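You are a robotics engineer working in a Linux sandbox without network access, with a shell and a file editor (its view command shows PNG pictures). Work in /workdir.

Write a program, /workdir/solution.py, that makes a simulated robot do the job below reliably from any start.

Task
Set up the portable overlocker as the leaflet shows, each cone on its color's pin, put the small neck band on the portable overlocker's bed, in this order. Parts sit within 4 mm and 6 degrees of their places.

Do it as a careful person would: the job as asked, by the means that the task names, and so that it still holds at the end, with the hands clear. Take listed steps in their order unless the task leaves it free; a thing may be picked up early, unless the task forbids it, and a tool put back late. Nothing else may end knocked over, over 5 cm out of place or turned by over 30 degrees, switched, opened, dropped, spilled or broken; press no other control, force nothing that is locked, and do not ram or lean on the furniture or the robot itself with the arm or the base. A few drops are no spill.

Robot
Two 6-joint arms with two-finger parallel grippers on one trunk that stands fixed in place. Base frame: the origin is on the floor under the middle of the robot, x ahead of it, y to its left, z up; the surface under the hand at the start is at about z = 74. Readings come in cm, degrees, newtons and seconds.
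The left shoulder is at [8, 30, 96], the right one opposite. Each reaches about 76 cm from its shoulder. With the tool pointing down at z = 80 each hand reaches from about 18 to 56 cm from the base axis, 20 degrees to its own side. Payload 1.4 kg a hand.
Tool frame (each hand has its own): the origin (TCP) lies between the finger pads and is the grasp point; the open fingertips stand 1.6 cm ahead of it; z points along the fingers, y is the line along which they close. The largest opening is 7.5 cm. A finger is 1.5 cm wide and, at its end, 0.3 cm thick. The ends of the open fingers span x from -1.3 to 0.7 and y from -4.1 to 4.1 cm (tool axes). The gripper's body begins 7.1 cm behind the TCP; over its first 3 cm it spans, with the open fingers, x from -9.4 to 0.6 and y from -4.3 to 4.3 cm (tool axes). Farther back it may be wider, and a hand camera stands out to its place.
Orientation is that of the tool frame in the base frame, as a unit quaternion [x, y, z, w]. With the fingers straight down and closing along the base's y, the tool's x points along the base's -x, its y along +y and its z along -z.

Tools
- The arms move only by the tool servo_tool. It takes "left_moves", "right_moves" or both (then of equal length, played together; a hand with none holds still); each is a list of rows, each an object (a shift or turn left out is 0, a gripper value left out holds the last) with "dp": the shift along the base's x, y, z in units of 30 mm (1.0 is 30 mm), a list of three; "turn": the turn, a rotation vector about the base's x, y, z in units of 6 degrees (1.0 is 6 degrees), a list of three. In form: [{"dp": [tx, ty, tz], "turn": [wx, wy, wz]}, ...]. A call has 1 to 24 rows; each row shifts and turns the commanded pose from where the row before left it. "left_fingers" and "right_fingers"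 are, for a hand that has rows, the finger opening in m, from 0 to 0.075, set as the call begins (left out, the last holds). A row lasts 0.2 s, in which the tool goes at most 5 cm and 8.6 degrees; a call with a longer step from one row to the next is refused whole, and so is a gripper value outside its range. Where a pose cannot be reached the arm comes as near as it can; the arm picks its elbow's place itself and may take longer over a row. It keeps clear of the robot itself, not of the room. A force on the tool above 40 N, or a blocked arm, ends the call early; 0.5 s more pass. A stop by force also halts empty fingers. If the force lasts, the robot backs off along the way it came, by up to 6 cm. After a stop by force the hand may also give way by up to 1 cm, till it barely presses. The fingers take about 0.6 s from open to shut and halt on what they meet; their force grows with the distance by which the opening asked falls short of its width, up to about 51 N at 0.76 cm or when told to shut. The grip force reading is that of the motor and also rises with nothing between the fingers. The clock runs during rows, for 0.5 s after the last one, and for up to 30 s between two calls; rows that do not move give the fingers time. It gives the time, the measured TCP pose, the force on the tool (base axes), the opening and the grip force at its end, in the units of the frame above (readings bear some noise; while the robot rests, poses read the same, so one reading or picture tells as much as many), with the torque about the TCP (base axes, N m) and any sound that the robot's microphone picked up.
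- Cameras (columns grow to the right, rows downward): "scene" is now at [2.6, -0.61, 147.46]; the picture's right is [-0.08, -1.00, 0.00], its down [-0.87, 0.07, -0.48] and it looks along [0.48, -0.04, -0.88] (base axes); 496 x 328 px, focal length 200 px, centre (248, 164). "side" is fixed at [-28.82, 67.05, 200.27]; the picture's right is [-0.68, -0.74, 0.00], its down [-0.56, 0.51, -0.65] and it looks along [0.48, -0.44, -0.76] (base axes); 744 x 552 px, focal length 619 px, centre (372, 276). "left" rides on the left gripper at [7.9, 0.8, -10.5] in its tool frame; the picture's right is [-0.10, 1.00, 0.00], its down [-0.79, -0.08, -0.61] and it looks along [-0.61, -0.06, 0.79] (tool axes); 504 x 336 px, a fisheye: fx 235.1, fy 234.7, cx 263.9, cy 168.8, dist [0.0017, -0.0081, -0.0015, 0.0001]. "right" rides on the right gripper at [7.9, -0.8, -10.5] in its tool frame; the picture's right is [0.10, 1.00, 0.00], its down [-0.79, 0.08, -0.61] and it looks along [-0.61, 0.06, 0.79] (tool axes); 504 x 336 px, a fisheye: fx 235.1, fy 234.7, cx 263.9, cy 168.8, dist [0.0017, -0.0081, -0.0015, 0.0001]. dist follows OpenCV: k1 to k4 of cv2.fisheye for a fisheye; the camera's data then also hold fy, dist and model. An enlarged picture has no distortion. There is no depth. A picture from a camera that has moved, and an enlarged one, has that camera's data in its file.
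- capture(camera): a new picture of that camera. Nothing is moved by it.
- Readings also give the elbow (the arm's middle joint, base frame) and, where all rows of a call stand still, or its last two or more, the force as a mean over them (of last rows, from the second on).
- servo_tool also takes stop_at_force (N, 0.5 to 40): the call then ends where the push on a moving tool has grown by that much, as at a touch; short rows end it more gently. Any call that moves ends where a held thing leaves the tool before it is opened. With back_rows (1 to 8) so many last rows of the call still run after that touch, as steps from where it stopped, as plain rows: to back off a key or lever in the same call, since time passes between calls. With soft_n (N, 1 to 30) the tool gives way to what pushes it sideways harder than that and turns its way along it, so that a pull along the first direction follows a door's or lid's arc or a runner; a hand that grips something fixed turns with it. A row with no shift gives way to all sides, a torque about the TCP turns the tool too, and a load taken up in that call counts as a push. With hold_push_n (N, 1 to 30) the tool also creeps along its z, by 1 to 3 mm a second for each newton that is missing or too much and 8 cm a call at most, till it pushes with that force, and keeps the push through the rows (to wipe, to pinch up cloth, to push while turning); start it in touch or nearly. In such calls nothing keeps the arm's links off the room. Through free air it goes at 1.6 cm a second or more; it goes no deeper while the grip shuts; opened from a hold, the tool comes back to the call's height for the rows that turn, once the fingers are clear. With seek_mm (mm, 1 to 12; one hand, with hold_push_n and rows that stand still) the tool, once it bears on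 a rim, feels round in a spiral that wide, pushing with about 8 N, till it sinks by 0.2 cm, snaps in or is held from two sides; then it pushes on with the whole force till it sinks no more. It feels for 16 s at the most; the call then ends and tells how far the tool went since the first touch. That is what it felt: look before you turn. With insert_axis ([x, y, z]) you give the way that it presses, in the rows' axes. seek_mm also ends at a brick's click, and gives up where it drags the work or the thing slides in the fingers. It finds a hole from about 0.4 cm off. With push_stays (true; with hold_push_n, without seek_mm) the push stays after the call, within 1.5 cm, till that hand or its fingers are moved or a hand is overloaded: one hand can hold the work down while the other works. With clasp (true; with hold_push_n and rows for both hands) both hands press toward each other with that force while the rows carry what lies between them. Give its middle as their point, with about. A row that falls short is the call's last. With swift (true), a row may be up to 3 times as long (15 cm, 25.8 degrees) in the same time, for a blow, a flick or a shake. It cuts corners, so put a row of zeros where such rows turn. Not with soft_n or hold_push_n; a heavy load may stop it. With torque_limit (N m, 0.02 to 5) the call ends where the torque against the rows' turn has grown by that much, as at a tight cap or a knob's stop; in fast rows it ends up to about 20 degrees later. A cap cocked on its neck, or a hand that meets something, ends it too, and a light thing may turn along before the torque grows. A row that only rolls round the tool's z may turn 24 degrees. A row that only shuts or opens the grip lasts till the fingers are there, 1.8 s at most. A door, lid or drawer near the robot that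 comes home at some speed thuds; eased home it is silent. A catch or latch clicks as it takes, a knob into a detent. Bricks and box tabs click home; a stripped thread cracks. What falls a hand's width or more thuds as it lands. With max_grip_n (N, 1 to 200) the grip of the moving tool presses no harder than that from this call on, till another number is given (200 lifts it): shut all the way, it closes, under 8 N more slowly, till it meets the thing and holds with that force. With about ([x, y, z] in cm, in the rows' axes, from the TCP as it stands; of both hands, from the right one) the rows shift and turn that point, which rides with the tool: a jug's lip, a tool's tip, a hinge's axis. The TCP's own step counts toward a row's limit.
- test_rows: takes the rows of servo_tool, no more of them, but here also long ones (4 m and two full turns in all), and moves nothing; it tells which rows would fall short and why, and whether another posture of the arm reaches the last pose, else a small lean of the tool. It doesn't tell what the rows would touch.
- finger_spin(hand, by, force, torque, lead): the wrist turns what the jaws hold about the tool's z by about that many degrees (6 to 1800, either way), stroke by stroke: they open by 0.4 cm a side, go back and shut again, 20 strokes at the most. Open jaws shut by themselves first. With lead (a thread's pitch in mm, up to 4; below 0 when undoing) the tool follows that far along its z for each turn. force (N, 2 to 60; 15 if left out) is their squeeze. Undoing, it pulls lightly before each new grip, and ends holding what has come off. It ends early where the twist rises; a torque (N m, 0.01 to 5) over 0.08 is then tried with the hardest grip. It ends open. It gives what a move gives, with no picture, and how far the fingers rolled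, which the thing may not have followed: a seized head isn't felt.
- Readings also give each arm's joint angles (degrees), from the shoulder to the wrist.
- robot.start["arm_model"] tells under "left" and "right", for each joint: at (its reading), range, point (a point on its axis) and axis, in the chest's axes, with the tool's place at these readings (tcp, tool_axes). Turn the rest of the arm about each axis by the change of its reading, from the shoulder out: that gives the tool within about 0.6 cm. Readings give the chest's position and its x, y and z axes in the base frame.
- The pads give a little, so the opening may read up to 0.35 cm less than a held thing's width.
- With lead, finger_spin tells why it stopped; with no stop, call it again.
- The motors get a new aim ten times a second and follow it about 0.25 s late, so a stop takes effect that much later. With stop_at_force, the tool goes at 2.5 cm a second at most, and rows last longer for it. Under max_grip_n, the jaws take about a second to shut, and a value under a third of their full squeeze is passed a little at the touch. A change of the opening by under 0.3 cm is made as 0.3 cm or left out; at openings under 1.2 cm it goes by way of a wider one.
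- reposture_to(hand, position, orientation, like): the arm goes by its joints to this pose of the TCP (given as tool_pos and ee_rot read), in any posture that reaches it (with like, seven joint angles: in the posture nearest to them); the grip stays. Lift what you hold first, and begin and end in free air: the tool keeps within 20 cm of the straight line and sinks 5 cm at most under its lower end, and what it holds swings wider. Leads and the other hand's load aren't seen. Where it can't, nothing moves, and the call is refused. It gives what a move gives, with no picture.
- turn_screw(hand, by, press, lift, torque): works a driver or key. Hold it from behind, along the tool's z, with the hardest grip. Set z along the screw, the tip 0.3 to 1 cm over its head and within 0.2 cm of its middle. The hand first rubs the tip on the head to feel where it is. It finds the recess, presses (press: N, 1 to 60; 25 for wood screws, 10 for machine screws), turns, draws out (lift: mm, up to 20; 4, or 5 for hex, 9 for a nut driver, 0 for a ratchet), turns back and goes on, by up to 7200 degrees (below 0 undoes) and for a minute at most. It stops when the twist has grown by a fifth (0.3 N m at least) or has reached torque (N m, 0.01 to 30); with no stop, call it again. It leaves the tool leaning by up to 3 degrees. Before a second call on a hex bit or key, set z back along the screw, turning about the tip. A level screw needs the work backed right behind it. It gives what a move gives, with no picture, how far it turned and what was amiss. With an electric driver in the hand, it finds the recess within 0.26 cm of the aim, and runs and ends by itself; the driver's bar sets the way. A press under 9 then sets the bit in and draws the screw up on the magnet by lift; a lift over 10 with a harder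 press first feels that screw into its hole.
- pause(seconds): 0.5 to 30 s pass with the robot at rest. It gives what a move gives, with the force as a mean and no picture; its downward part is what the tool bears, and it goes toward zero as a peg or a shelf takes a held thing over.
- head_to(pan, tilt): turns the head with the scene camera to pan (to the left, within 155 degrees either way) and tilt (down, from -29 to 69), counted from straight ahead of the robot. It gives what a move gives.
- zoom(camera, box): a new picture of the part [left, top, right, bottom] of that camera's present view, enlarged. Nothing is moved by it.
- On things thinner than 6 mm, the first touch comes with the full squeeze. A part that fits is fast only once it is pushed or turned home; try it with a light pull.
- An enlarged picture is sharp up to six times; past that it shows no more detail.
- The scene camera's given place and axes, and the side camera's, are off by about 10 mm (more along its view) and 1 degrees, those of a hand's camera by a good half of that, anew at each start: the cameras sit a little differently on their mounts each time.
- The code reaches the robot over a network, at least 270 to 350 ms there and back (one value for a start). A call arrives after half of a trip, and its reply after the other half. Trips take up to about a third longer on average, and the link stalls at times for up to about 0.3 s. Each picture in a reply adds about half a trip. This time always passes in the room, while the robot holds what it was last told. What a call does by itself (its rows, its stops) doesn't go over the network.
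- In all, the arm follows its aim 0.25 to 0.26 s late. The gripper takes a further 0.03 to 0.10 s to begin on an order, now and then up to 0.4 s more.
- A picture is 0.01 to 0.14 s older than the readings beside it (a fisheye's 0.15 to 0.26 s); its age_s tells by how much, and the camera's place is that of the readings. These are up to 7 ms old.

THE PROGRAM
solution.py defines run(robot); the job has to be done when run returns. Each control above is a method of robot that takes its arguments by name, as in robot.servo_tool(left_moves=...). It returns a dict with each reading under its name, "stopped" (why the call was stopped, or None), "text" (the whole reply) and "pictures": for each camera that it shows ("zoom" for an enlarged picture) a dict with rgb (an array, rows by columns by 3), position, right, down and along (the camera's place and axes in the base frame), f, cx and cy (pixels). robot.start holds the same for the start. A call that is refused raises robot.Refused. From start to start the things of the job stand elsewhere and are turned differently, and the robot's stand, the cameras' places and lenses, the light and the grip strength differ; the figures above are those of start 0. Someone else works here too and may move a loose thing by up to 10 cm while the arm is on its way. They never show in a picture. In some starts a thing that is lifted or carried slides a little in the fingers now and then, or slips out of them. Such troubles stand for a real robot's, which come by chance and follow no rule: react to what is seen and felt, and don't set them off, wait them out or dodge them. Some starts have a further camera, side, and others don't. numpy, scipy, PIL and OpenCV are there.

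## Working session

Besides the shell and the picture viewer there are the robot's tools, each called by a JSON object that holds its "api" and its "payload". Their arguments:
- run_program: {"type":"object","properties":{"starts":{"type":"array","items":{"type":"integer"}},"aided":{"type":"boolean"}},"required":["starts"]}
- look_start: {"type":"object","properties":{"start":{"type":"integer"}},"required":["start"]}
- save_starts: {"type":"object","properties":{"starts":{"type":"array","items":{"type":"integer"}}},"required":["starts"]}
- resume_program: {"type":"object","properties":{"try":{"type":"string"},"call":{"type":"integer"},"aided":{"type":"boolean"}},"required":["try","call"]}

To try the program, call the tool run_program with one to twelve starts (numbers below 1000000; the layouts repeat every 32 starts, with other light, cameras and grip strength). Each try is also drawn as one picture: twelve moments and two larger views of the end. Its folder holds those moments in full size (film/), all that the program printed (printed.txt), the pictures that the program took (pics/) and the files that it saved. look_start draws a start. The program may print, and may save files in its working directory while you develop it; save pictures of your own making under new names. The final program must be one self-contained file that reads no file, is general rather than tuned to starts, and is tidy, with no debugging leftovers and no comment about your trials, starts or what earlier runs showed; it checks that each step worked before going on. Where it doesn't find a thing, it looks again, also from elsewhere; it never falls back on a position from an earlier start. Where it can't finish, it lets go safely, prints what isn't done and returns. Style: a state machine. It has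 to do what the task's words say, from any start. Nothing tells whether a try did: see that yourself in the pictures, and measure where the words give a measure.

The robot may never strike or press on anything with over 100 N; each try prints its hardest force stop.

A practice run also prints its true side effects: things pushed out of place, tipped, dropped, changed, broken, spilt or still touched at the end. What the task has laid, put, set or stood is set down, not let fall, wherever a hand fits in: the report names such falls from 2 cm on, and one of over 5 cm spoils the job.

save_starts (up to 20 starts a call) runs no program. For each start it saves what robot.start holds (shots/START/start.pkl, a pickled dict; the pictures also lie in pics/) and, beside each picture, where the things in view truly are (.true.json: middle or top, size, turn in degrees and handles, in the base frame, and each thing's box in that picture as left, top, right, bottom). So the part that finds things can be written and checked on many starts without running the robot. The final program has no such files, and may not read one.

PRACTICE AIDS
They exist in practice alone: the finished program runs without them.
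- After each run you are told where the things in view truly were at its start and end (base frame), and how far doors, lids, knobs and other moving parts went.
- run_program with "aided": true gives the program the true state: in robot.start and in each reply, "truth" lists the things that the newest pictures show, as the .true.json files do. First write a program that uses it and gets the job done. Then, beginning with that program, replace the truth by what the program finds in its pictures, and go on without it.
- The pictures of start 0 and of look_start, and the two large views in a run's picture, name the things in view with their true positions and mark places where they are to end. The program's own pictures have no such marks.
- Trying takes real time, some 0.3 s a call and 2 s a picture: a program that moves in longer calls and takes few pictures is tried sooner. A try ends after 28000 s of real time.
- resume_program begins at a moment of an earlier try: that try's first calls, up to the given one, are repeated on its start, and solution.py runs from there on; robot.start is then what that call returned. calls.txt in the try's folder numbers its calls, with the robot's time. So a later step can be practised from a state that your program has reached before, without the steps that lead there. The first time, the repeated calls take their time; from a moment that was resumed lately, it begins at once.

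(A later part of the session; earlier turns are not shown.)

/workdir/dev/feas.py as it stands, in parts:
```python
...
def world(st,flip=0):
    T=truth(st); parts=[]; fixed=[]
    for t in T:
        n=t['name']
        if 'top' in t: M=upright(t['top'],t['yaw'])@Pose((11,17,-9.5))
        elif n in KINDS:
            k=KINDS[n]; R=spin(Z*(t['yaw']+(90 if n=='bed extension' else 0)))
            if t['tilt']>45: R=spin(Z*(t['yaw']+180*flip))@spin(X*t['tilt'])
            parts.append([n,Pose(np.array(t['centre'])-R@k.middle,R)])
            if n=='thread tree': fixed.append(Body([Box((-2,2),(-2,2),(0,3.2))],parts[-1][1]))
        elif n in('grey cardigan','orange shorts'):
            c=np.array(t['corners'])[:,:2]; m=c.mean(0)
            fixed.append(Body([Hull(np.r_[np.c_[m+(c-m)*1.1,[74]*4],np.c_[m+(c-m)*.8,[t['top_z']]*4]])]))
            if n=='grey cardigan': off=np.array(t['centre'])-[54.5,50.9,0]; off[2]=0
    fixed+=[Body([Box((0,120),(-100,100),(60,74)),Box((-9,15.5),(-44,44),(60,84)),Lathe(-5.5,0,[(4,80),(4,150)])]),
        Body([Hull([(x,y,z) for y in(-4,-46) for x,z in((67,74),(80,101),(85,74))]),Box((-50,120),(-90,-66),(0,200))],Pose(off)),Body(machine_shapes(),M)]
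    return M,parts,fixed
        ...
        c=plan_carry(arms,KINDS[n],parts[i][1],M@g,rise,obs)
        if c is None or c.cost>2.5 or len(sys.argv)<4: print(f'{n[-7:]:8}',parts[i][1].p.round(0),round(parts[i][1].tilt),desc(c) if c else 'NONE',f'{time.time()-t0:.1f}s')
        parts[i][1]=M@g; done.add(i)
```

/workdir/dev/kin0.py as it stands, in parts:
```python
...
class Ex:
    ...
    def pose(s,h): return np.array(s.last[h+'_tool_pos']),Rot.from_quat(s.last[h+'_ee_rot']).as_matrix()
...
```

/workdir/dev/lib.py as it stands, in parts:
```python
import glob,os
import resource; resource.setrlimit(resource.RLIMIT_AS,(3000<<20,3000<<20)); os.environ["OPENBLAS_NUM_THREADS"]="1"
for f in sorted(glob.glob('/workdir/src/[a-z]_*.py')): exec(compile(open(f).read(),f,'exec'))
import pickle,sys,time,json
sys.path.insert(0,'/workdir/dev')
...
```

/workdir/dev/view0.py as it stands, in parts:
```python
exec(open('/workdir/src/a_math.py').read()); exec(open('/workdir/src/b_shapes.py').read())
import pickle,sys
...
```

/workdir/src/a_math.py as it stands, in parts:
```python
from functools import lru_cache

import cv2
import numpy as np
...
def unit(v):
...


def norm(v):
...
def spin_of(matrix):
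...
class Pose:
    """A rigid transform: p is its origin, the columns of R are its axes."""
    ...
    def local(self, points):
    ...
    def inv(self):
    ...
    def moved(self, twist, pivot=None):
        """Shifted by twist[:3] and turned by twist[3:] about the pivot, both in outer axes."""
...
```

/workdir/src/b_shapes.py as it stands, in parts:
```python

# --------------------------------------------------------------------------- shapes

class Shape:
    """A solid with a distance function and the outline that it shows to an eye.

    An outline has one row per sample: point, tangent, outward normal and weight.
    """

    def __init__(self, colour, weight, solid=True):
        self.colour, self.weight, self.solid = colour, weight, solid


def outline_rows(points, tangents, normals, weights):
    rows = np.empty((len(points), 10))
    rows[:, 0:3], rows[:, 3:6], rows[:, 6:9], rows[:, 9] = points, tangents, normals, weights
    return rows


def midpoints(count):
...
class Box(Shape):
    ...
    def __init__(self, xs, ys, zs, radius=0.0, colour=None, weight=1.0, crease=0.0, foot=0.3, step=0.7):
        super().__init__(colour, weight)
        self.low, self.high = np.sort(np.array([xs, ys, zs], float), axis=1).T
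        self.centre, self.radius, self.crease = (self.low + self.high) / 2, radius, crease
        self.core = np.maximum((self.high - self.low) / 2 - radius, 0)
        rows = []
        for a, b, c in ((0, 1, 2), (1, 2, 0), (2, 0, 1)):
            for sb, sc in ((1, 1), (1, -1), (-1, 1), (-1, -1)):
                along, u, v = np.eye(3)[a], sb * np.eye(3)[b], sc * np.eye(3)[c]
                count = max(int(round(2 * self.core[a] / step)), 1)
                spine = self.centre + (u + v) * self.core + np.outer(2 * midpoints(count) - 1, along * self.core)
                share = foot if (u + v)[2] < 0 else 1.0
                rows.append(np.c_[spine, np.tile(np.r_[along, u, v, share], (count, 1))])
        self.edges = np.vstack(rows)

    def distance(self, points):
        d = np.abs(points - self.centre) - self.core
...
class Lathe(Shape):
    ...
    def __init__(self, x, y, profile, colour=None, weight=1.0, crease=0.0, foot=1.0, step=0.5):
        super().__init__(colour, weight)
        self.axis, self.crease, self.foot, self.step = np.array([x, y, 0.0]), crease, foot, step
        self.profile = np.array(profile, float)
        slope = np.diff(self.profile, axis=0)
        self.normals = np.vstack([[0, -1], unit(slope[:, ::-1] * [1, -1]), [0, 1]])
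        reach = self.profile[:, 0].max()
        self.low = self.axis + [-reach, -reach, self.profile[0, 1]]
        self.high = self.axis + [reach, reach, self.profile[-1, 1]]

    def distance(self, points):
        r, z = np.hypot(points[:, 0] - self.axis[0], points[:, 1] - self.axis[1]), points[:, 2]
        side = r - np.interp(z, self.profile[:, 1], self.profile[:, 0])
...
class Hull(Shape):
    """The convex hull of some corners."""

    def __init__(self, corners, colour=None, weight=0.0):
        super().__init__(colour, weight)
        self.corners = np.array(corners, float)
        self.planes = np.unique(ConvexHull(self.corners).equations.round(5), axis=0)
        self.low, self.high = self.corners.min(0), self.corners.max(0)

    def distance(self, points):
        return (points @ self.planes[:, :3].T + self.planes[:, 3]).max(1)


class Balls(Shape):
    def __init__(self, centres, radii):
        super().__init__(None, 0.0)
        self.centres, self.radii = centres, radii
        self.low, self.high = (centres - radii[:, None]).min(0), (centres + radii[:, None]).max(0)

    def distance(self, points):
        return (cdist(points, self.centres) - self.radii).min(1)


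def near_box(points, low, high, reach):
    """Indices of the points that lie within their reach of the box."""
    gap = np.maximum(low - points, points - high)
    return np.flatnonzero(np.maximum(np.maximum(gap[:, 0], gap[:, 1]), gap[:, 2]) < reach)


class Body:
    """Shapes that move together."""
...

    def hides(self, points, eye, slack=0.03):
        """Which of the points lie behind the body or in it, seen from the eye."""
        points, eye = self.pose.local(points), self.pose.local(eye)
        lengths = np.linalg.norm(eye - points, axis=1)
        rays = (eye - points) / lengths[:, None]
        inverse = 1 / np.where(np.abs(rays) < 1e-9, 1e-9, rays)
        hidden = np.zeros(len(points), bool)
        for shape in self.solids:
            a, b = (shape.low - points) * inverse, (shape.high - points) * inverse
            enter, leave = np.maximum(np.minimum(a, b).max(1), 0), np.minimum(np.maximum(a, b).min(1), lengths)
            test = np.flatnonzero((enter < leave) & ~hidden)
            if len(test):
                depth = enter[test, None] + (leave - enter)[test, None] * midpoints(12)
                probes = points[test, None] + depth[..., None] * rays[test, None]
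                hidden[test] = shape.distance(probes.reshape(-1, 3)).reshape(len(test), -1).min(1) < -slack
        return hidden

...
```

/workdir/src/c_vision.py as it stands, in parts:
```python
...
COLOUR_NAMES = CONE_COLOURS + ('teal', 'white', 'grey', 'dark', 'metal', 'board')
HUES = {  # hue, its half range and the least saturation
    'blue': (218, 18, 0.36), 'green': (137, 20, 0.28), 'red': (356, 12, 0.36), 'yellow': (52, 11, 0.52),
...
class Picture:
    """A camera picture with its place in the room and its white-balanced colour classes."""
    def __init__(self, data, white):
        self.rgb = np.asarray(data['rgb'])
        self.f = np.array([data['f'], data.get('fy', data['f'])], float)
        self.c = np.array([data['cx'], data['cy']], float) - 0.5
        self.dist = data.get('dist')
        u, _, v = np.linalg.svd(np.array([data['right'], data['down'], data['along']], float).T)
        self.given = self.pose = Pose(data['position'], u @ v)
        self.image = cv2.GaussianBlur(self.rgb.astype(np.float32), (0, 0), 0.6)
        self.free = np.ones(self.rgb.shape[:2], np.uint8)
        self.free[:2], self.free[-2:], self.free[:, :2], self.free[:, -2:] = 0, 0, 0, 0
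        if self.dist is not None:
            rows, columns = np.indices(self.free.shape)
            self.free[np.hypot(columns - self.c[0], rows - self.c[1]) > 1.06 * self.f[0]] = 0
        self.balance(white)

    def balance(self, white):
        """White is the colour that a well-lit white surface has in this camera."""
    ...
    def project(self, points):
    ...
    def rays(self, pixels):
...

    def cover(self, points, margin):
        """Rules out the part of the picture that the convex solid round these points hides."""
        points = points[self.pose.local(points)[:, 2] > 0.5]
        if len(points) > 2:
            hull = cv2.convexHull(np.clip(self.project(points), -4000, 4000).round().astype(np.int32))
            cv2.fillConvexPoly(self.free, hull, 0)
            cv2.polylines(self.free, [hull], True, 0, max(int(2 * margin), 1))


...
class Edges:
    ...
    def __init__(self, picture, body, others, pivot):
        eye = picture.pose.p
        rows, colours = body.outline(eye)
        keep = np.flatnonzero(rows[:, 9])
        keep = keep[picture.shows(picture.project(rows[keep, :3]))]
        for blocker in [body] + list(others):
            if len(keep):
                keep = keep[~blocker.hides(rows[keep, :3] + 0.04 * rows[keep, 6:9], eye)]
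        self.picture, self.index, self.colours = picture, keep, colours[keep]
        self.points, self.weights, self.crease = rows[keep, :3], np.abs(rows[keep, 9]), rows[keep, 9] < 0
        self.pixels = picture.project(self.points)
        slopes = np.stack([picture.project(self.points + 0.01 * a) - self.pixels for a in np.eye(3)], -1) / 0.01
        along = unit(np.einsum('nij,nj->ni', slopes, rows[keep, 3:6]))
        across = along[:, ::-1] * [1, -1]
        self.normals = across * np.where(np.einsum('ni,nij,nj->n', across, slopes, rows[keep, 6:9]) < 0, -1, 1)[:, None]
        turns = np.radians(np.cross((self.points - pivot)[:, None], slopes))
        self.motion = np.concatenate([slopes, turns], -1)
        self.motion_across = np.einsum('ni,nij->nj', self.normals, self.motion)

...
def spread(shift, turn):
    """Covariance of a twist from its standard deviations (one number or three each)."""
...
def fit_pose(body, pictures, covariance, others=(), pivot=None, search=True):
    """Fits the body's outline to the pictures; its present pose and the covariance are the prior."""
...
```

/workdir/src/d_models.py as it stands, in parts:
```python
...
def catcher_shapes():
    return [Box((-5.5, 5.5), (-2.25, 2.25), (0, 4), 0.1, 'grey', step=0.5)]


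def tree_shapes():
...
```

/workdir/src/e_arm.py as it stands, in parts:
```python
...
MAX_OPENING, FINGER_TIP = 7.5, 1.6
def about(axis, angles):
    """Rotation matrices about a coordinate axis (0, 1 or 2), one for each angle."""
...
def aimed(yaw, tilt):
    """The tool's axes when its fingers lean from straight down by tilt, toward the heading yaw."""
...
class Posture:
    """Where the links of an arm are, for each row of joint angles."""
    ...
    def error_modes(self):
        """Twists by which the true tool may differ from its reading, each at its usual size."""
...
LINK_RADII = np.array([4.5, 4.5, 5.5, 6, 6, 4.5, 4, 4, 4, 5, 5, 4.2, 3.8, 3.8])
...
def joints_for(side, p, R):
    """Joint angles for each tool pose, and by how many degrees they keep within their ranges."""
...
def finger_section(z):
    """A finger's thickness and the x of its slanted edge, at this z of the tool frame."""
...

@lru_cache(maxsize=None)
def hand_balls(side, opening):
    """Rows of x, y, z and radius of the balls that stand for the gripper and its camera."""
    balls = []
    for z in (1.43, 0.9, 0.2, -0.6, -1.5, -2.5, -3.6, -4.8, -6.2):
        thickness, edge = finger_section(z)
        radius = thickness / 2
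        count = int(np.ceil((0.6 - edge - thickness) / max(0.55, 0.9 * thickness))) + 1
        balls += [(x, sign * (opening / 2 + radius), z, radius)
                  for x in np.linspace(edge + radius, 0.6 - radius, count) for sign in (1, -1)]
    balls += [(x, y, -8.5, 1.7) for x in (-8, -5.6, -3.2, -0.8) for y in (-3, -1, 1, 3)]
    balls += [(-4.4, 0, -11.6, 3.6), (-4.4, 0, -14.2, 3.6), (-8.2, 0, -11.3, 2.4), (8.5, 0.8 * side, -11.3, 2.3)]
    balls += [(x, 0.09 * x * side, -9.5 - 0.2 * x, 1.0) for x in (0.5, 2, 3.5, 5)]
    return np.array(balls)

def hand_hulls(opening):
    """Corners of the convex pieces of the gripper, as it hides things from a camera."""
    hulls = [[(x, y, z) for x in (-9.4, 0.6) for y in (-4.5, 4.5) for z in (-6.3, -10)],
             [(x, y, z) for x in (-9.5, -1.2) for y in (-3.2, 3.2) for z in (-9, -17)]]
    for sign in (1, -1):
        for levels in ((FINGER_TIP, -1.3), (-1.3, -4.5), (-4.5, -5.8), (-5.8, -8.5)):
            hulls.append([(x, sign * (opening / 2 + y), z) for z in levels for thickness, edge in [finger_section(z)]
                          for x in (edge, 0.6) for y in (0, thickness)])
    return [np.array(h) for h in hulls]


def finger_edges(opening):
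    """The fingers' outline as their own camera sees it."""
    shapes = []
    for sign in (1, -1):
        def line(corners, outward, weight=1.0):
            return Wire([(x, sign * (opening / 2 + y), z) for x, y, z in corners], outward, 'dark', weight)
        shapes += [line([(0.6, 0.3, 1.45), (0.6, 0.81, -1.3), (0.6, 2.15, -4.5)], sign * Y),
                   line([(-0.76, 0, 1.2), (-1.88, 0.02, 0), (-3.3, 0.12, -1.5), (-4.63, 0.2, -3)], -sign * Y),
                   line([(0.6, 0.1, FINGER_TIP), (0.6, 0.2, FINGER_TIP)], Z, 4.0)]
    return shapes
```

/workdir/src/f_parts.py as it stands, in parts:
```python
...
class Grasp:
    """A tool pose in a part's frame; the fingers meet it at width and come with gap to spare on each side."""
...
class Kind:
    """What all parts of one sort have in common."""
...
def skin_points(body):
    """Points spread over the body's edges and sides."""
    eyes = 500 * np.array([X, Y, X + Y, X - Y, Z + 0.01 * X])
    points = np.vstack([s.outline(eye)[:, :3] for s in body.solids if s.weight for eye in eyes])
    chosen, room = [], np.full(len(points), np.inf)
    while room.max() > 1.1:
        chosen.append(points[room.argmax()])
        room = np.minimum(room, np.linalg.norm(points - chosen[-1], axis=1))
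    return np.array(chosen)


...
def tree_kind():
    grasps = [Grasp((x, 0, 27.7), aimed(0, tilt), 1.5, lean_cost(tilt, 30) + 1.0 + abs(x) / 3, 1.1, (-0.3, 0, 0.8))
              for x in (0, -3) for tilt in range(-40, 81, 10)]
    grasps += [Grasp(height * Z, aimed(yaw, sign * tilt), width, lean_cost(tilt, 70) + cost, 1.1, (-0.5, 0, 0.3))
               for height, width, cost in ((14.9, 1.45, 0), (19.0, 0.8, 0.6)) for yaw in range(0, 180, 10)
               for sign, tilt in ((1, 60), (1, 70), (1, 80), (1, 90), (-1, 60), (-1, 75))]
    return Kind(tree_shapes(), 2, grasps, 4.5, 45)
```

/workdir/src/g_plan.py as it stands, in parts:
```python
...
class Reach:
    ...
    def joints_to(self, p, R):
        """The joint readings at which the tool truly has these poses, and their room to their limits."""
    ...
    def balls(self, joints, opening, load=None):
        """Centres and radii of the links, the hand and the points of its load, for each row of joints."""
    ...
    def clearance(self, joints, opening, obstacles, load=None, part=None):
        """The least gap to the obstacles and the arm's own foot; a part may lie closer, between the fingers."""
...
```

```bash
cd /workdir && python - <<'E'
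s=open('src/d_models.py').read()
s=s.replace('''    return [Box((-5.5, 5.5), (-2.25, 2.25), (0, 4), 0.1, 'grey', step=0.5)]''','''    shell = Box((-5.5, 5.5), (-2.25, 2.25), (0, 4), 0.1, 'grey', step=0.5)
    shell.solid = False
    return [shell, Box((-5.5, 5.5), (-2.25, 2.25), (0, 0.25), weight=0),
            *(Box((-5.5, 5.5), (2.0 * s, 2.25 * s), (0, 4), weight=0) for s in (1, -1)),
            *(Box((5.25 * s, 5.5 * s), (-2.25, 2.25), (0, 4), weight=0) for s in (1, -1))]''')
open('src/d_models.py','w').write(s)
s=open('src/f_parts.py').read()
s=s.replace("for s in body.solids if s.weight for","for s in body.shapes if s.weight for")
open('src/f_parts.py','w').write(s)
s=open('dev/feas.py').read()
s=s.replace("if n=='grey cardigan': off=np.array(t['centre'])-[54.5,50.9,0]; off[2]=0","pass")
s=s.replace("    for t in T:\n        n=t['name']\n","    off=np.round((np.array([t for t in T if 'band' in t['name']][0]['centre'])-[31.5,-29.3,74.2])/5)*5\n    T=[t for t in T if t['name'] not in('grey cardigan','orange shorts')]+[dict(name='grey cardigan',corners=np.array([[47,44,0],[61,42.4,0],[61,56,0],[46,56,0]])+off,top_z=83),dict(name='orange shorts',corners=np.array([[45.8,-48,0],[45.8,-60.5,0],[59.6,-61,0],[59.9,-49,0]])+off,top_z=85)]\n    for t in T:\n        n=t['name']\n")
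s=s.replace("c.cost>2.5","c.cost>(3.2 if 'ext' in n else 2.5) or 'tree' in n")
open('dev/feas.py','w').write(s)
E
(timeout 550 python dev/feas.py $(seq 0 15) 14f > tmp/f1.txt &  timeout 550 python dev/feas.py $(seq 16 31) 16f 25f 28f > tmp/f2.txt; wait); cat tmp/f1.txt tmp/f2.txt | cut -c1-100
```

```text
--- 0 [42.7 13.7 74. ]
catcher  [ 52. -34.  75.] 0 R g1.2/w0.25@5,3 1.6(t40 h-86 r27) 3.4(t40 h90 r28) 1.7s
ad tree  [ 52. -41.  75.] 0 R g0.0/w1.45@-0,15 2.7(t70 h54 r15) 0.8(t70 h50 r59) 3.1s
--- 1 [37.7 -1.3 74. ]
catcher  [ 49. -48.  75.] 0 R g1.2/w0.25@5,3 1.5(t40 h-90 r46) 3.7(t40 h90 r14) 1.7s
ad tree  [ 49. -55.  75.] 0 R g1.0/w1.5@-1,28 0.5(t40 h0 r34) 0.8(t40 h0 r25) 3.1s
--- 2 [42.7 13.7 74. ]
catcher  [ 51. -34.  75.] 0 R g1.2/w0.25@5,3 1.7(t40 h-92 r18) 3.4(t40 h90 r28) 1.8s
ad tree  [ 51. -41.  75.] 0 R g0.0/w1.45@-0,15 1.3(t70 h48 r16) 0.8(t70 h50 r59) 2.8s
--- 3 [47.7  8.7 74. ]
catcher  [ 58. -40.  75.] 0 NONE 1.2s
ad tree  [ 59. -47.  75.] 0 R g2.2/w1.5@-4,28 0.4(t60 h9 r53) 0.6(t60 h0 r38) 2.5s
--- 4 [37.7 -1.3 74. ]
catcher  [ 50. -48.  75.] 0 R g0.6/w0.25@-2,3 2.5(t50 h-10 r44) 3.2(t50 h0 r26) 2.1s
ad tree  [ 46. -55.  75.] 0 R g1.0/w1.5@-1,28 0.5(t40 h-3 r37) 0.8(t40 h0 r25) 3.3s
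--- 5 [37.7 -1.3 74. ]
catcher  [ 54. -48.  75.] 0 R g1.2/w0.25@5,3 1.4(t40 h-75 r51) 3.7(t40 h90 r14) 1.3s
ad tree  [ 46. -56.  75.] 0 R g1.0/w1.5@-1,28 0.5(t40 h0 r35) 0.8(t40 h0 r25) 3.3s
--- 6 [42.7 13.7 74. ]
catcher  [ 51. -33.  75.] 0 R g1.2/w0.25@5,3 1.7(t40 h-90 r18) 3.4(t40 h90 r28) 1.8s
ad tree  [ 51. -40.  75.] 0 R g0.0/w1.45@-0,15 1.3(t70 h50 r16) 0.8(t70 h50 r59) 2.9s
--- 7 [42.7 13.7 74. ]
catcher  [ 52. -34.  75.] 0 R g1.2/w0.25@5,3 1.6(t40 h-87 r24) 3.4(t40 h90 r28) 1.8s
ad tree  [ 53. -40.  75.] 0 R g2.4/w1.5@-4,28 3.2(t70 h3 r42) 3.5(t70 h0 r24) 3.0s
--- 8 [47.7 18.7 74. ]
catcher  [ 56. -28.  75.] 0 NONE 1.2s
ad tree  [ 56. -35.  75.] 0 R g0.0/w1.45@-0,15 1.2(t70 h50 r21) 0.8(t70 h50 r68) 2.5s
--- 9 [37.7 18.7 74. ]
catcher  [ 48. -30.  75.] 0 R g1.2/w0.25@5,3 1.7(t40 h-88 r16) 3.4(t40 h90 r45) 1.8s
ad tree  [ 49. -37.  75.] 0 NONE 2.7s
--- 10 [47.7  8.7 74. ]
catcher  [ 55. -40.  75.] 0 NONE 1.2s
ad tree  [ 56. -47.  75.] 0 R g2.2/w1.5@-4,28 0.4(t60 h1 r55) 0.6(t60 h0 r38) 3.0s
--- 11 [47.7  8.7 74. ]
catcher  [ 58. -39.  75.] 0 NONE 1.2s
ad tree  [ 59. -46.  75.] 0 R g2.2/w1.5@-4,28 0.4(t60 h12 r51) 0.6(t60 h0 r38) 2.5s
--- 12 [34.69  1.5  74.  ]
catcher  [ 48. -29.  75.] 0 NONE 1.3s
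ad cone  [54. 36. 77.] 95 NONE 0.1s
ad tree  [ 48. -36.  75.] 0 R g0.0/w1.45@0,14 0.4(t80 h-46 r28) 0.2(t80 h39 r17) 1.6s
--- 13 [42.7 13.7 74. ]
catcher  [ 51. -35.  75.] 0 R g1.2/w0.25@-5,3 1.6(t40 h-83 r32) 3.4(t40 h90 r39) 1.7s
ad tree  [ 52. -42.  75.] 0 R g2.4/w1.5@-4,28 3.3(t70 h7 r43) 3.5(t70 h0 r24) 2.9s
--- 14 [37.7  8.7 74. ]
catcher  [ 47. -39.  75.] 0 R g1.2/w0.25@5,3 1.6(t40 h-83 r41) 3.4(t40 h90 r30) 1.8s
ad tree  [ 48. -46.  75.] 0 R g2.2/w1.5@-4,28 0.5(t60 h7 r42) 0.7(t60 h0 r31) 3.2s
--- 15 [47.7 18.7 74. ]
catcher  [ 58. -29.  75.] 0 NONE 1.1s
ad tree  [ 57. -36.  75.] 0 R g0.0/w1.45@-0,15 1.3(t70 h53 r19) 0.2(t70 h60 r69) 2.4s
--- 14f [37.7  8.7 74. ]
catcher  [ 47. -39.  75.] 0 R g1.2/w0.25@5,3 1.6(t40 h-83 r41) 3.4(t40 h90 r30) 1.8s
ad cone  [44. 34. 77.] 81 NONE 0.2s
ad tree  [ 48. -46.  75.] 0 R g2.2/w1.5@-4,28 0.5(t60 h7 r42) 0.7(t60 h0 r31) 3.0s
--- 16 [42.8  15.01 74.  ]
catcher  [ 53. -35.  75.] 0 R g1.2/w0.25@5,3 1.7(t40 h-92 r19) 3.4(t40 h89 r32) 1.5s
ad cone  [59. 36. 77.] 95 NONE 0.2s
ad tree  [ 52. -41.  75.] 0 R g0.0/w1.45@-0,15 1.3(t70 h48 r17) 0.8(t70 h49 r60) 2.7s
--- 17 [42.7 13.7 74. ]
catcher  [ 53. -34.  75.] 0 R g1.2/w0.25@5,3 2.2(t40 h-99 r8) 3.4(t40 h90 r28) 1.3s
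ad tree  [ 52. -40.  75.] 0 R g0.0/w1.45@-0,15 0.7(t70 h51 r16) 0.2(t70 h60 r60) 2.5s
--- 18 [47.7  8.7 74. ]
catcher  [ 59. -38.  75.] 0 NONE 1.2s
ad tree  [ 59. -45.  75.] 0 R g2.2/w1.5@-4,28 0.4(t60 h-1 r59) 0.6(t60 h0 r38) 2.5s
--- 19 [42.7 13.7 74. ]
catcher  [ 54. -34.  75.] 0 R g1.2/w0.25@5,3 1.6(t40 h-85 r28) 3.4(t40 h90 r28) 1.5s
ad tree  [ 54. -40.  75.] 0 R g2.4/w1.5@-4,28 3.2(t70 h5 r45) 3.5(t70 h0 r24) 2.9s
--- 20 [42.7 13.7 74. ]
catcher  [ 51. -33.  75.] 0 R g1.2/w0.25@5,3 1.7(t40 h-93 r15) 3.4(t40 h90 r28) 1.6s
ad tree  [ 51. -40.  75.] 0 R g0.0/w1.45@-0,15 1.4(t70 h57 r14) 0.2(t70 h60 r60) 2.8s
--- 21 [47.7  8.7 74. ]
catcher  [ 56. -39.  75.] 0 NONE 1.2s
ad tree  [ 55. -46.  75.] 0 R g0.0/w1.45@-0,15 1.3(t70 h47 r16) 0.8(t70 h50 r59) 2.8s
--- 22 [37.7 38.7 74. ]
catcher  [ 46. -10.  75.] 0 NONE 1.9s
ad tree  [ 45. -17.  75.] 0 R g0.7/w0.8@-0,18 0.9(t90 h49 r8) 0.2(t90 h50 r26) 4.3s
--- 23 [47.7  8.7 74. ]
catcher  [ 56. -39.  75.] 0 NONE 1.2s
ad tree  [ 56. -46.  75.] 0 R g0.0/w1.45@-0,15 1.3(t70 h48 r16) 0.8(t70 h50 r59) 2.9s
--- 24 [42.7 13.7 74. ]
catcher  [ 57. -32.  75.] 0 R g1.2/w0.25@5,3 1.5(t40 h-71 r45) 3.4(t40 h90 r28) 1.3s
ad tree  [ 52. -40.  75.] 0 R g0.0/w1.45@-0,15 1.4(t70 h54 r15) 0.8(t70 h50 r59) 2.9s
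--- 25 [47.7  8.7 74. ]
catcher  [ 56. -38.  75.] 0 R g0.8/w0.25@-4,3 3.1(t50 h-4 r45) 3.2(t50 h0 r49) 1.3s
ad cone  [64. 19. 77.] 95 NONE 0.2s
ad tree  [ 55. -45.  75.] 0 R g0.0/w1.45@-0,15 1.3(t70 h46 r17) 0.8(t70 h50 r59) 2.8s
--- 26 [47.7  8.7 74. ]
catcher  [ 59. -41.  75.] 0 NONE 1.2s
ad tree  [ 58. -48.  75.] 0 R g0.0/w1.45@-0,15 2.0(t70 h46 r17) 0.8(t70 h50 r59) 2.6s
--- 27 [47.7  8.7 74. ]
catcher  [ 59. -39.  75.] 0 NONE 1.1s
ad tree  [ 59. -46.  75.] 0 R g2.2/w1.5@-4,28 0.4(t60 h4 r59) 0.6(t60 h0 r38) 2.6s
--- 28 [37.7 18.7 74. ]
catcher  [ 49. -28.  75.] 0 R g1.2/w0.25@5,3 1.7(t40 h-88 r12) 3.4(t40 h90 r45) 1.8s
ad cone  [55. 36. 77.] 95 NONE 0.1s
ad tree  [ 49. -35.  75.] 0 NONE 2.5s
--- 29 [47.7 18.7 74. ]
catcher  [ 57. -29.  75.] 0 R g0.8/w0.25@-4,3 2.9(t50 h-6 r46) 3.3(t50 h0 r58) 1.2s
ad tree  [ 56. -35.  75.] 0 R g0.0/w1.45@-0,15 0.8(t70 h54 r18) 0.2(t70 h60 r69) 2.4s
--- 30 [42.7 13.7 74. ]
catcher  [ 51. -36.  75.] 0 R g1.2/w0.25@5,3 1.6(t40 h-89 r25) 3.4(t40 h90 r28) 1.7s
ad tree  [ 52. -42.  75.] 0 R g0.0/w1.45@-0,15 2.7(t70 h51 r15) 0.8(t70 h50 r59) 2.9s
--- 31 [47.7  8.7 74. ]
catcher  [ 57. -40.  75.] 0 NONE 1.2s
ad tree  [ 56. -47.  75.] 0 R g0.0/w1.45@-0,15 1.3(t70 h45 r17) 0.8(t70 h50 r59) 2.7s
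--- 16f [42.8  15.01 74.  ]
catcher  [ 53. -35.  75.] 0 R g1.2/w0.25@5,3 1.7(t40 h-92 r19) 3.4(t40 h89 r32) 1.5s
ad tree  [ 52. -41.  75.] 0 R g0.0/w1.45@-0,15 1.3(t70 h48 r17) 0.8(t70 h49 r60) 2.7s
--- 25f [47.7  8.7 74. ]
catcher  [ 56. -38.  75.] 0 R g0.8/w0.25@-4,3 3.1(t50 h-4 r45) 3.2(t50 h0 r49) 1.2s
ad tree  [ 55. -45.  75.] 0 R g0.0/w1.45@-0,15 1.3(t70 h46 r17) 0.8(t70 h50 r59) 2.6s
--- 28f [37.7 18.7 74. ]
catcher  [ 49. -28.  75.] 0 R g1.2/w0.25@5,3 1.7(t40 h-88 r12) 3.4(t40 h90 r45) 1.7s
ad tree  [ 49. -35.  75.] 0 NONE 2.5s
```

```bash
cd /workdir && python - <<'E'
s=open('src/b_shapes.py').read()
s=s.replace('''        self.colour, self.weight, self.solid = colour, weight, solid

''','''        self.colour, self.weight, self.solid = colour, weight, solid

    def crossed(self, points, rays, enter, leave):
        """Which rays pass through the solid between these depths."""
        depth = enter[:, None] + (leave - enter)[:, None] * midpoints(12)
        probes = points[:, None] + depth[..., None] * rays[:, None]
        return self.distance(probes.reshape(-1, 3)).reshape(len(points), -1).min(1) < -0.03

''',1)
s=s.replace('''    """The convex hull of some corners."""

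    def __init__(self, corners, colour=None, weight=0.0):
        super().__init__(colour, weight)
        self.corners = np.array(corners, float)
        self.planes = np.unique(ConvexHull(self.corners).equations.round(5), axis=0)
        self.low, self.high = self.corners.min(0), self.corners.max(0)

    def distance(self, points):
        return (points @ self.planes[:, :3].T + self.planes[:, 3]).max(1)
''','''    """The convex hull of some corners, grown by a margin."""

    def __init__(self, corners, margin=0.0):
        super().__init__(None, 0.0)
        corners = np.array(corners, float)
        self.planes = np.unique(ConvexHull(corners).equations.round(5), axis=0) - [0, 0, 0, margin]
        self.low, self.high, self.pieces = corners.min(0) - margin, corners.max(0) + margin, [corners]

    def distance(self, points):
        return (points @ self.planes[:, :3].T + self.planes[:, 3]).max(1)

    def crossed(self, points, rays, enter, leave):
        height, rate = points @ self.planes[:, :3].T + self.planes[:, 3], rays @ self.planes[:, :3].T
        depth = -height / np.where(np.abs(rate) < 1e-9, 1e-9, rate)
        first, last = np.where(rate < 0, depth, -np.inf).max(1), np.where(rate < 0, np.inf, depth).min(1)
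        return np.maximum(first, enter) < np.minimum(last, leave) - 0.03
''')
s=s.replace('''        self.low, self.high = (centres - radii[:, None]).min(0), (centres + radii[:, None]).max(0)

    def distance(self, points):
        return (cdist(points, self.centres) - self.radii).min(1)
''','''        self.low, self.high = (centres - radii[:, None]).min(0), (centres + radii[:, None]).max(0)
        self.pieces = centres[:, None] + 1.05 * radii[:, None, None] * unit(list(product((-1, 0, 1), repeat=3)))

    def distance(self, points):
        return (cdist(points, self.centres) - self.radii).min(1)

    def crossed(self, points, rays, enter, leave):
        apart = self.centres - points[:, None]
        depth = np.clip(np.einsum('nmk,nk->nm', apart, rays), enter[:, None], leave[:, None])
        return (np.linalg.norm(apart - depth[..., None] * rays[:, None], axis=2) < self.radii).any(1)
''')
s=s.replace('''                depth = enter[test, None] + (leave - enter)[test, None] * midpoints(12)
                probes = points[test, None] + depth[..., None] * rays[test, None]
                hidden[test] = shape.distance(probes.reshape(-1, 3)).reshape(len(test), -1).min(1) < -slack
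''','''                hidden[test] = shape.crossed(points[test], rays[test], enter[test], leave[test])
''').replace("def hides(self, points, eye, slack=0.03):","def hides(self, points, eye):")
s=s.replace('''        self.edges = np.vstack(rows)
''','''        self.edges = np.vstack(rows)
        self.pieces = [np.array(list(product(*zip(self.low, self.high))))]
''')
s=s.replace('''        self.high = self.axis + [reach, reach, self.profile[-1, 1]]
''','''        self.high = self.axis + [reach, reach, self.profile[-1, 1]]
        angle = 2 * np.pi * midpoints(16)
        self.pieces = [self.axis + [(r * np.cos(a), r * np.sin(a), z) for r, z in self.profile for a in angle]]
''')
s=s.replace('''    An outline has one row per sample: point, tangent, outward normal and weight.
''','''    An outline has one row per sample: point, tangent, outward normal and weight.
    The solid fills the convex hulls of its pieces and lies between the corners low and high.
''')
open('src/b_shapes.py','w').write(s)
s=open('src/a_math.py').read()
s=s.replace("from functools import lru_cache\n","from functools import lru_cache\nfrom itertools import product\n")
open('src/a_math.py','w').write(s)
s=open('src/c_vision.py').read()
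a=s.index('    def cover(self'); b=s.index('# ------',a)
s=s[:a]+'''    def silhouette(self, body, margin=0):
        """A mask of the pixels that the body covers."""
        mask = np.zeros_like(self.free)
        for piece in (piece for shape in body.solids for piece in shape.pieces):
            points = body.pose(piece)
            points = points[self.pose.local(points)[:, 2] > 0.5]
            if len(points) > 2:
                hull = cv2.convexHull((8 * np.clip(self.project(points), -4000, 4000)).round().astype(np.int32))
                cv2.fillConvexPoly(mask, hull, 1, shift=3)
        return cv2.dilate(mask, cv2.getStructuringElement(cv2.MORPH_ELLIPSE, (2 * margin + 1,) * 2))


'''+s[b:]
s=s.replace('''        self.balance(white)

    def balance''','''        self.blockers = []
        self.balance(white)

    def balance''')
s=s.replace("for blocker in [body] + list(others):","for blocker in [body, *others, *picture.blockers]:")
open('src/c_vision.py','w').write(s)
s=open('src/e_arm.py').read()
a=s.index('def hand_hulls'); b=s.index('def finger_edges')
s=s[:a]+'''@lru_cache(maxsize=None)
def hand_shapes(side, opening):
    """The gripper, as it hides things from a camera."""
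    hulls = [[(x, y, z) for x in (-9.4, 0.6) for y in (-4.5, 4.5) for z in (-6.3, -10)],
             [(x, y, z) for x in (-9.5, -1.2) for y in (-3.2, 3.2) for z in (-9, -17)]]
    for sign in (1, -1):
        for levels in ((FINGER_TIP, -1.3), (-1.3, -4.5), (-4.5, -5.8), (-5.8, -8.5)):
            hulls.append([(x, sign * (opening / 2 + y), z) for z in levels for thickness, edge in [finger_section(z)]
                          for x in (edge, 0.6) for y in (0, thickness)])
    return [Hull(corners, 0.15) for corners in hulls]


'''+s[b:]
s=s.replace("def hand_shapes(side, opening)","def hand_shapes(opening)")
open('src/e_arm.py','w').write(s)
s=open('src/g_plan.py').read()
s+='''

JOINT_TRAVEL = np.array([0.7, 0.7, 0.6, 0.4, 0.3, 0.2])  # roughly the hand's way in cm per degree
PATH_MARGIN = 2.0


def travel(a, b):
    return np.linalg.norm((a - b) * JOINT_TRAVEL, axis=-1)


def waypoints(reach, start, goal, count, wildness, generator):
    """Postures scattered round the direct way, most of them above it."""
    shares = np.clip(generator.uniform(-0.5, 1.5, (count, 1)), 0, 1)
    sizes = generator.uniform(0.1, 1, (count, 1))
    noise = wildness * sizes * generator.standard_normal((count, 6)) / (JOINT_TRAVEL + 0.3)
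    posture = Posture(reach.side, start + shares * (goal - start) + noise)
    shifts = sizes * (7 * generator.standard_normal((count, 3)) + 16 * Z - 4 * posture.outward)
    joints, room = joints_for(reach.side, posture.p + shifts, posture.R)
    return joints[room > 4]


def plan_path(reach, start, goal, opening, obstacles, load=None):
    """Joint waypoints from start to goal that keep clear of the obstacles, or None."""
    end_gaps = reach.clearance(np.array([start, goal]), opening, obstacles, load)

    def clear(joints, margin):
        needed = np.minimum(end_gaps[0] + 0.12 * travel(joints, start), end_gaps[1] + 0.12 * travel(joints, goal)) - 0.15
        return reach.clearance(joints, opening, obstacles, load) >= np.minimum(needed, margin)

    def passable(a, b, margin):
        return clear(a + np.outer(midpoints(int(travel(a, b) / 1.0) + 1), b - a), margin).all()

    if passable(start, goal, PATH_MARGIN):
        return [start, goal]
    generator = np.random.default_rng(0)
    for count, wildness, margin in ((150, 3, PATH_MARGIN), (400, 14, PATH_MARGIN), (500, 22, PATH_MARGIN / 2)):
        nodes = waypoints(reach, start, goal, count, wildness, generator)
        nodes = np.vstack([start, goal, nodes[clear(nodes, margin + 0.7)]])
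        tips = Posture(reach.side, nodes).p
        costs = (cdist(nodes * JOINT_TRAVEL, nodes * JOINT_TRAVEL) + cdist(tips, tips) + 2) ** 1.15
        checked = set()
        for _ in range(count):
            lengths, before = dijkstra(costs, indices=1, return_predecessors=True)
            if not np.isfinite(lengths[0]):
                break
            route = [0]
            while route[-1] != 1:
                route.append(before[route[-1]])
            for a, b in zip(route, route[1:]):
                if (a, b) not in checked and not passable(nodes[a], nodes[b], margin):
                    costs[a, b] = costs[b, a] = 0
                    break
                checked.add((a, b))
            else:
                return list(nodes[route])
    return None
'''
open('src/g_plan.py','w').write(s)
s=open('src/f_parts.py').read()
s=s.replace('''    return Kind(tree_shapes(), 2''','''    grasps += [Grasp((x, 0, 27.7), aimed(yaw, 90) @ about(2, roll), 1.4, 1.3, 1.1, (-0.6, 0, 0.2))
               for x in (-2.8, 2.8) for yaw in range(20, 161, 10) for roll in (90, -90)]
    return Kind(tree_shapes(), 2''')
open('src/f_parts.py','w').write(s)
E
cat > src/h_robot.py <<'E'


# --------------------------------------------------------------------------- driving the robot

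STILL = {'dp': [0, 0, 0]}
MAX_ROWS = 24


def row_of(twist):
    return {'dp': [float(v) / 3 for v in twist[:3]], 'turn': [float(v) / 6 for v in twist[3:]]}


class Arm(Reach):
    """An arm with its gripper and camera."""

    def __init__(self, rig, name, side):
        super().__init__(side)
        self.rig, self.name, self.joints = rig, name, None
        self.note(rig.robot.start)
        first = Picture(rig.robot.start['pictures'][name], WHITE)
        self.mount = self.given_mount = self.reading.inv() @ first.given
        self.white = WHITE

    def note(self, reply):
        """Takes over the readings; what was learnt of the last posture fades as the arm leaves it."""
        turn = Rotation.from_quat(reply[self.name + '_ee_rot']).as_matrix()
        self.reading = Pose(reply[self.name + '_tool_pos'], turn)
        self.opening, self.force = reply[self.name + '_opening'], np.array(reply[self.name + '_force'])
        before, self.joints = self.joints, joints_for(self.side, self.reading.p, self.reading.R)[0][0]
        if before is not None and norm(self.joints - before) > 0.15:
            fading = np.ones(len(self.errors))
            fading[-6:] = 0.9 * np.exp(-norm(self.joints - before) / 40)
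            self.errors = self.errors * fading
            self.doubt = self.doubt * np.outer(fading, fading) + np.diag(1 - fading ** 2)

    @property
    def modes(self):
        return Posture(self.side, self.joints).error_modes()[0]

    @property
    def tool(self):
        return self.reading.moved(self.modes @ self.errors)

    def bodies(self):
        """The hand, and the links with the camera, where they are now."""
        centres, radii = self.balls(self.joints, self.opening)
        chosen = np.r_[:len(LINK_RADII), -5:0]
        return [Body(hand_shapes(round(self.opening, 1)), self.tool), Body([Balls(centres[0, chosen], radii[chosen])])]

    def send(self, rows, opening=None, **options):
        if opening is not None:
            options[self.name + '_fingers'] = float(np.clip(opening, 0, MAX_OPENING)) / 100
        return self.rig.call('servo_tool', **{self.name + '_moves': rows}, **options)

    def fingers(self, opening, **options):
        return self.send([STILL] * 3, opening, **options)

    def follow(self, path, speed):
        """Runs along joint waypoints at about speed cm a row, slower at both ends; tells if the hand arrived."""
        fine = np.vstack([a + np.outer(np.arange(50) / 50, b - a) for a, b in zip(path, path[1:])] + [path[-1]])
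        posture = Posture(self.side, fine)
        turns = np.linalg.norm(spin_of(posture.R[1:] @ posture.R[:-1].transpose(0, 2, 1)), axis=1)
        steps = np.maximum(np.linalg.norm(np.diff(posture.p, axis=0), axis=1), turns / 2) / speed
        done = np.cumsum(steps) - steps / 2
        steps = steps / np.clip(np.sqrt(np.minimum(done, steps.sum() - done) / 1.5 + 1e-6), 0.35, 1)
        clock = np.r_[0, np.cumsum(steps)]
        ticks = np.linspace(0, clock[-1], int(clock[-1]) + 2)[1:]
        posture = Posture(self.side, np.array([np.interp(ticks, clock, column) for column in fine.T]).T)
        poses = [Pose(p, R) for p, R in zip(posture.p, posture.R)]
        for batch in np.array_split(np.arange(len(poses)), -(-len(poses) // MAX_ROWS)):
            stops = [self.reading] + [poses[k] for k in batch]
            reply = self.send([row_of(a.twist_to(b)) for a, b in zip(stops, stops[1:])])
            miss = self.reading.twist_to(stops[-1])
            if reply['stopped'] or norm(miss[:3]) > 1.5 or norm(miss[3:]) > 4:
                return False
        return True

    def twist_to(self, target):
        """The change of the reading that brings the true tool to the target."""
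        posture = Posture(self.side, self.joints_to(target.p[None], target.R[None])[0])
        return self.reading.twist_to(Pose(posture.p[0], posture.R[0]))

    def glide(self, target, speed=1.5, **options):
        """Goes straight to the target at speed cm a row."""
        twist = self.twist_to(target)
        count = min(int(max(norm(twist[:3]), norm(twist[3:]) / 2.5) / speed) + 1, MAX_ROWS)
        return self.send([row_of(twist / count)] * count, **options)

    def settle(self, target, point=(0, 0, 0), within=0.08):
        """Glides to the target, and again while the given point of the hand lies off."""
        for _ in range(3):
            if self.glide(target)['stopped']:
                return False
            if norm(self.tool(point) - target(point)) < within:
                break
        return norm(self.tool(point) - target(point)) < 0.6

    def picture(self):
        picture = Picture(self.rig.call('capture', camera=self.name)['pictures'][self.name], self.white)
        picture.blockers = [self.bodies()[0], *self.rig.other(self).bodies()]
        self.place(picture)
        return picture

    def place(self, picture):
        """Gives a picture that was taken in the present posture its true place."""
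        picture.pose = (picture.given @ self.given_mount.inv()).moved(self.modes @ self.errors) @ self.mount
        picture.blockers[0] = self.bodies()[0]

    def find_mount(self, picture):
        """Finds from the fingers' outline where the camera truly sits; tells how well that fitted."""
        picture.pose, blockers, picture.blockers = self.given_mount, picture.blockers, []
        fit = fit_pose(Body(finger_edges(self.opening)), [picture], spread(0.55, 0.4), pivot=self.given_mount.p)
        picture.blockers = blockers
        return fit.quality, fit.pose.inv() @ self.given_mount

    def learn(self, picture, landmark, others):
        """Corrects the error modes by how a body of known place lies in the hand's picture."""
        modes, tool = self.modes, self.tool
        doubt = modes @ self.doubt @ modes.T
        unsure = np.trace(doubt[:3, :3]) > 0.15 or np.trace(doubt[3:, 3:]) > 0.8
        fit = fit_pose(landmark, [picture], doubt, others, tool.p, search=unsure)
        if fit.quality < 0.35 or fit.agreed < 40:
            return fit
        twist = tool.twist_to(landmark.pose @ fit.pose.inv() @ tool)
        link = self.doubt @ modes.T
        self.errors = self.errors + link @ np.linalg.solve(doubt, twist)
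        self.doubt = self.doubt - link @ fit.information @ np.linalg.solve(np.eye(6) + doubt @ fit.information, link.T)
        self.place(picture)
        return fit


class Rig:
    """The robot's arms and its scene camera."""

    def __init__(self, robot):
        self.robot = robot
        self.arms = [Arm(self, 'left', 1), Arm(self, 'right', -1)]
        self.white, self.correction = WHITE, Pose()
        self.overview = Picture(robot.start['pictures']['scene'], self.white)

    def other(self, arm):
        return self.arms[arm is self.arms[0]]

    def call(self, control, **arguments):
        reply = getattr(self.robot, control)(**arguments)
        if 'left_tool_pos' in reply:
            for arm in self.arms:
                arm.note(reply)
        return reply

    def scene_picture(self, data):
        picture = Picture(data, self.white)
        picture.pose = self.correction @ picture.given
        picture.blockers = [body for arm in self.arms for body in arm.bodies()]
        return picture

    def look(self):
        self.overview = self.scene_picture(self.call('capture', camera='scene')['pictures']['scene'])
        return self.overview

    def look_at(self, points):
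        """An enlarged picture of the scene camera that holds these points."""
        self.overview.pose = self.correction @ self.overview.given
        pixels, size = self.overview.project(points), np.array(self.overview.free.shape[::-1])
        half = size * np.clip((np.ptp(pixels, axis=0) / size).max(), 1 / 6, 1) / 2
        centre = np.clip((pixels.min(0) + pixels.max(0)) / 2, half, size - half)
        box = [float(v) for v in np.r_[centre - half, centre + half]]
        return self.scene_picture(self.call('zoom', camera='scene', box=box)['pictures']['zoom'])
E
python - <<'E'
s=open('/workdir/src/c_vision.py').read()
s=s.replace("HUES = {","WHITE = (200.0, 200.0, 200.0)\nHUES = {")
open('/workdir/src/c_vision.py','w').write(s)
E
timeout 550 python dev/feas.py 7 9 13 19 28 3 1 22 | grep -v catcher| cut -c1-100
```

```text
--- 7 [42.7 13.7 74. ]
ad tree  [ 53. -40.  75.] 0 R g1.3/w1.4@-3,28 4.2(t90 h33 r16) 3.0(t90 h30 r28) 3.5s
--- 9 [37.7 18.7 74. ]
ad tree  [ 49. -37.  75.] 0 R g1.3/w1.4@-3,28 4.3(t90 h32 r17) 3.1(t90 h30 r28) 3.3s
--- 13 [42.7 13.7 74. ]
ad tree  [ 52. -42.  75.] 0 R g1.3/w1.4@-2,28 2.3(t90 h-63 r14) 4.0(t90 h110 r10) 3.9s
--- 19 [42.7 13.7 74. ]
ad tree  [ 54. -40.  75.] 0 R g1.3/w1.4@-2,28 3.0(t90 h-65 r11) 4.0(t90 h110 r10) 3.8s
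--- 28 [37.7 18.7 74. ]
ad cone  [55. 36. 77.] 95 NONE 0.1s
ad tree  [ 49. -35.  75.] 0 L g1.3/w1.4@3,28 2.0(t90 h-48 r24) 2.6(t90 h-50 r10) 3.4s
--- 3 [47.7  8.7 74. ]
ad tree  [ 59. -47.  75.] 0 R g2.2/w1.5@-4,28 0.4(t60 h9 r53) 0.6(t60 h0 r38) 3.6s
--- 1 [37.7 -1.3 74. ]
ad tree  [ 49. -55.  75.] 0 R g1.0/w1.5@-1,28 0.5(t40 h0 r34) 0.8(t40 h0 r25) 4.0s
--- 22 [37.7 38.7 74. ]
ad tree  [ 45. -17.  75.] 0 R g0.7/w0.8@-0,18 0.9(t90 h49 r8) 0.2(t90 h50 r26) 5.6s
```

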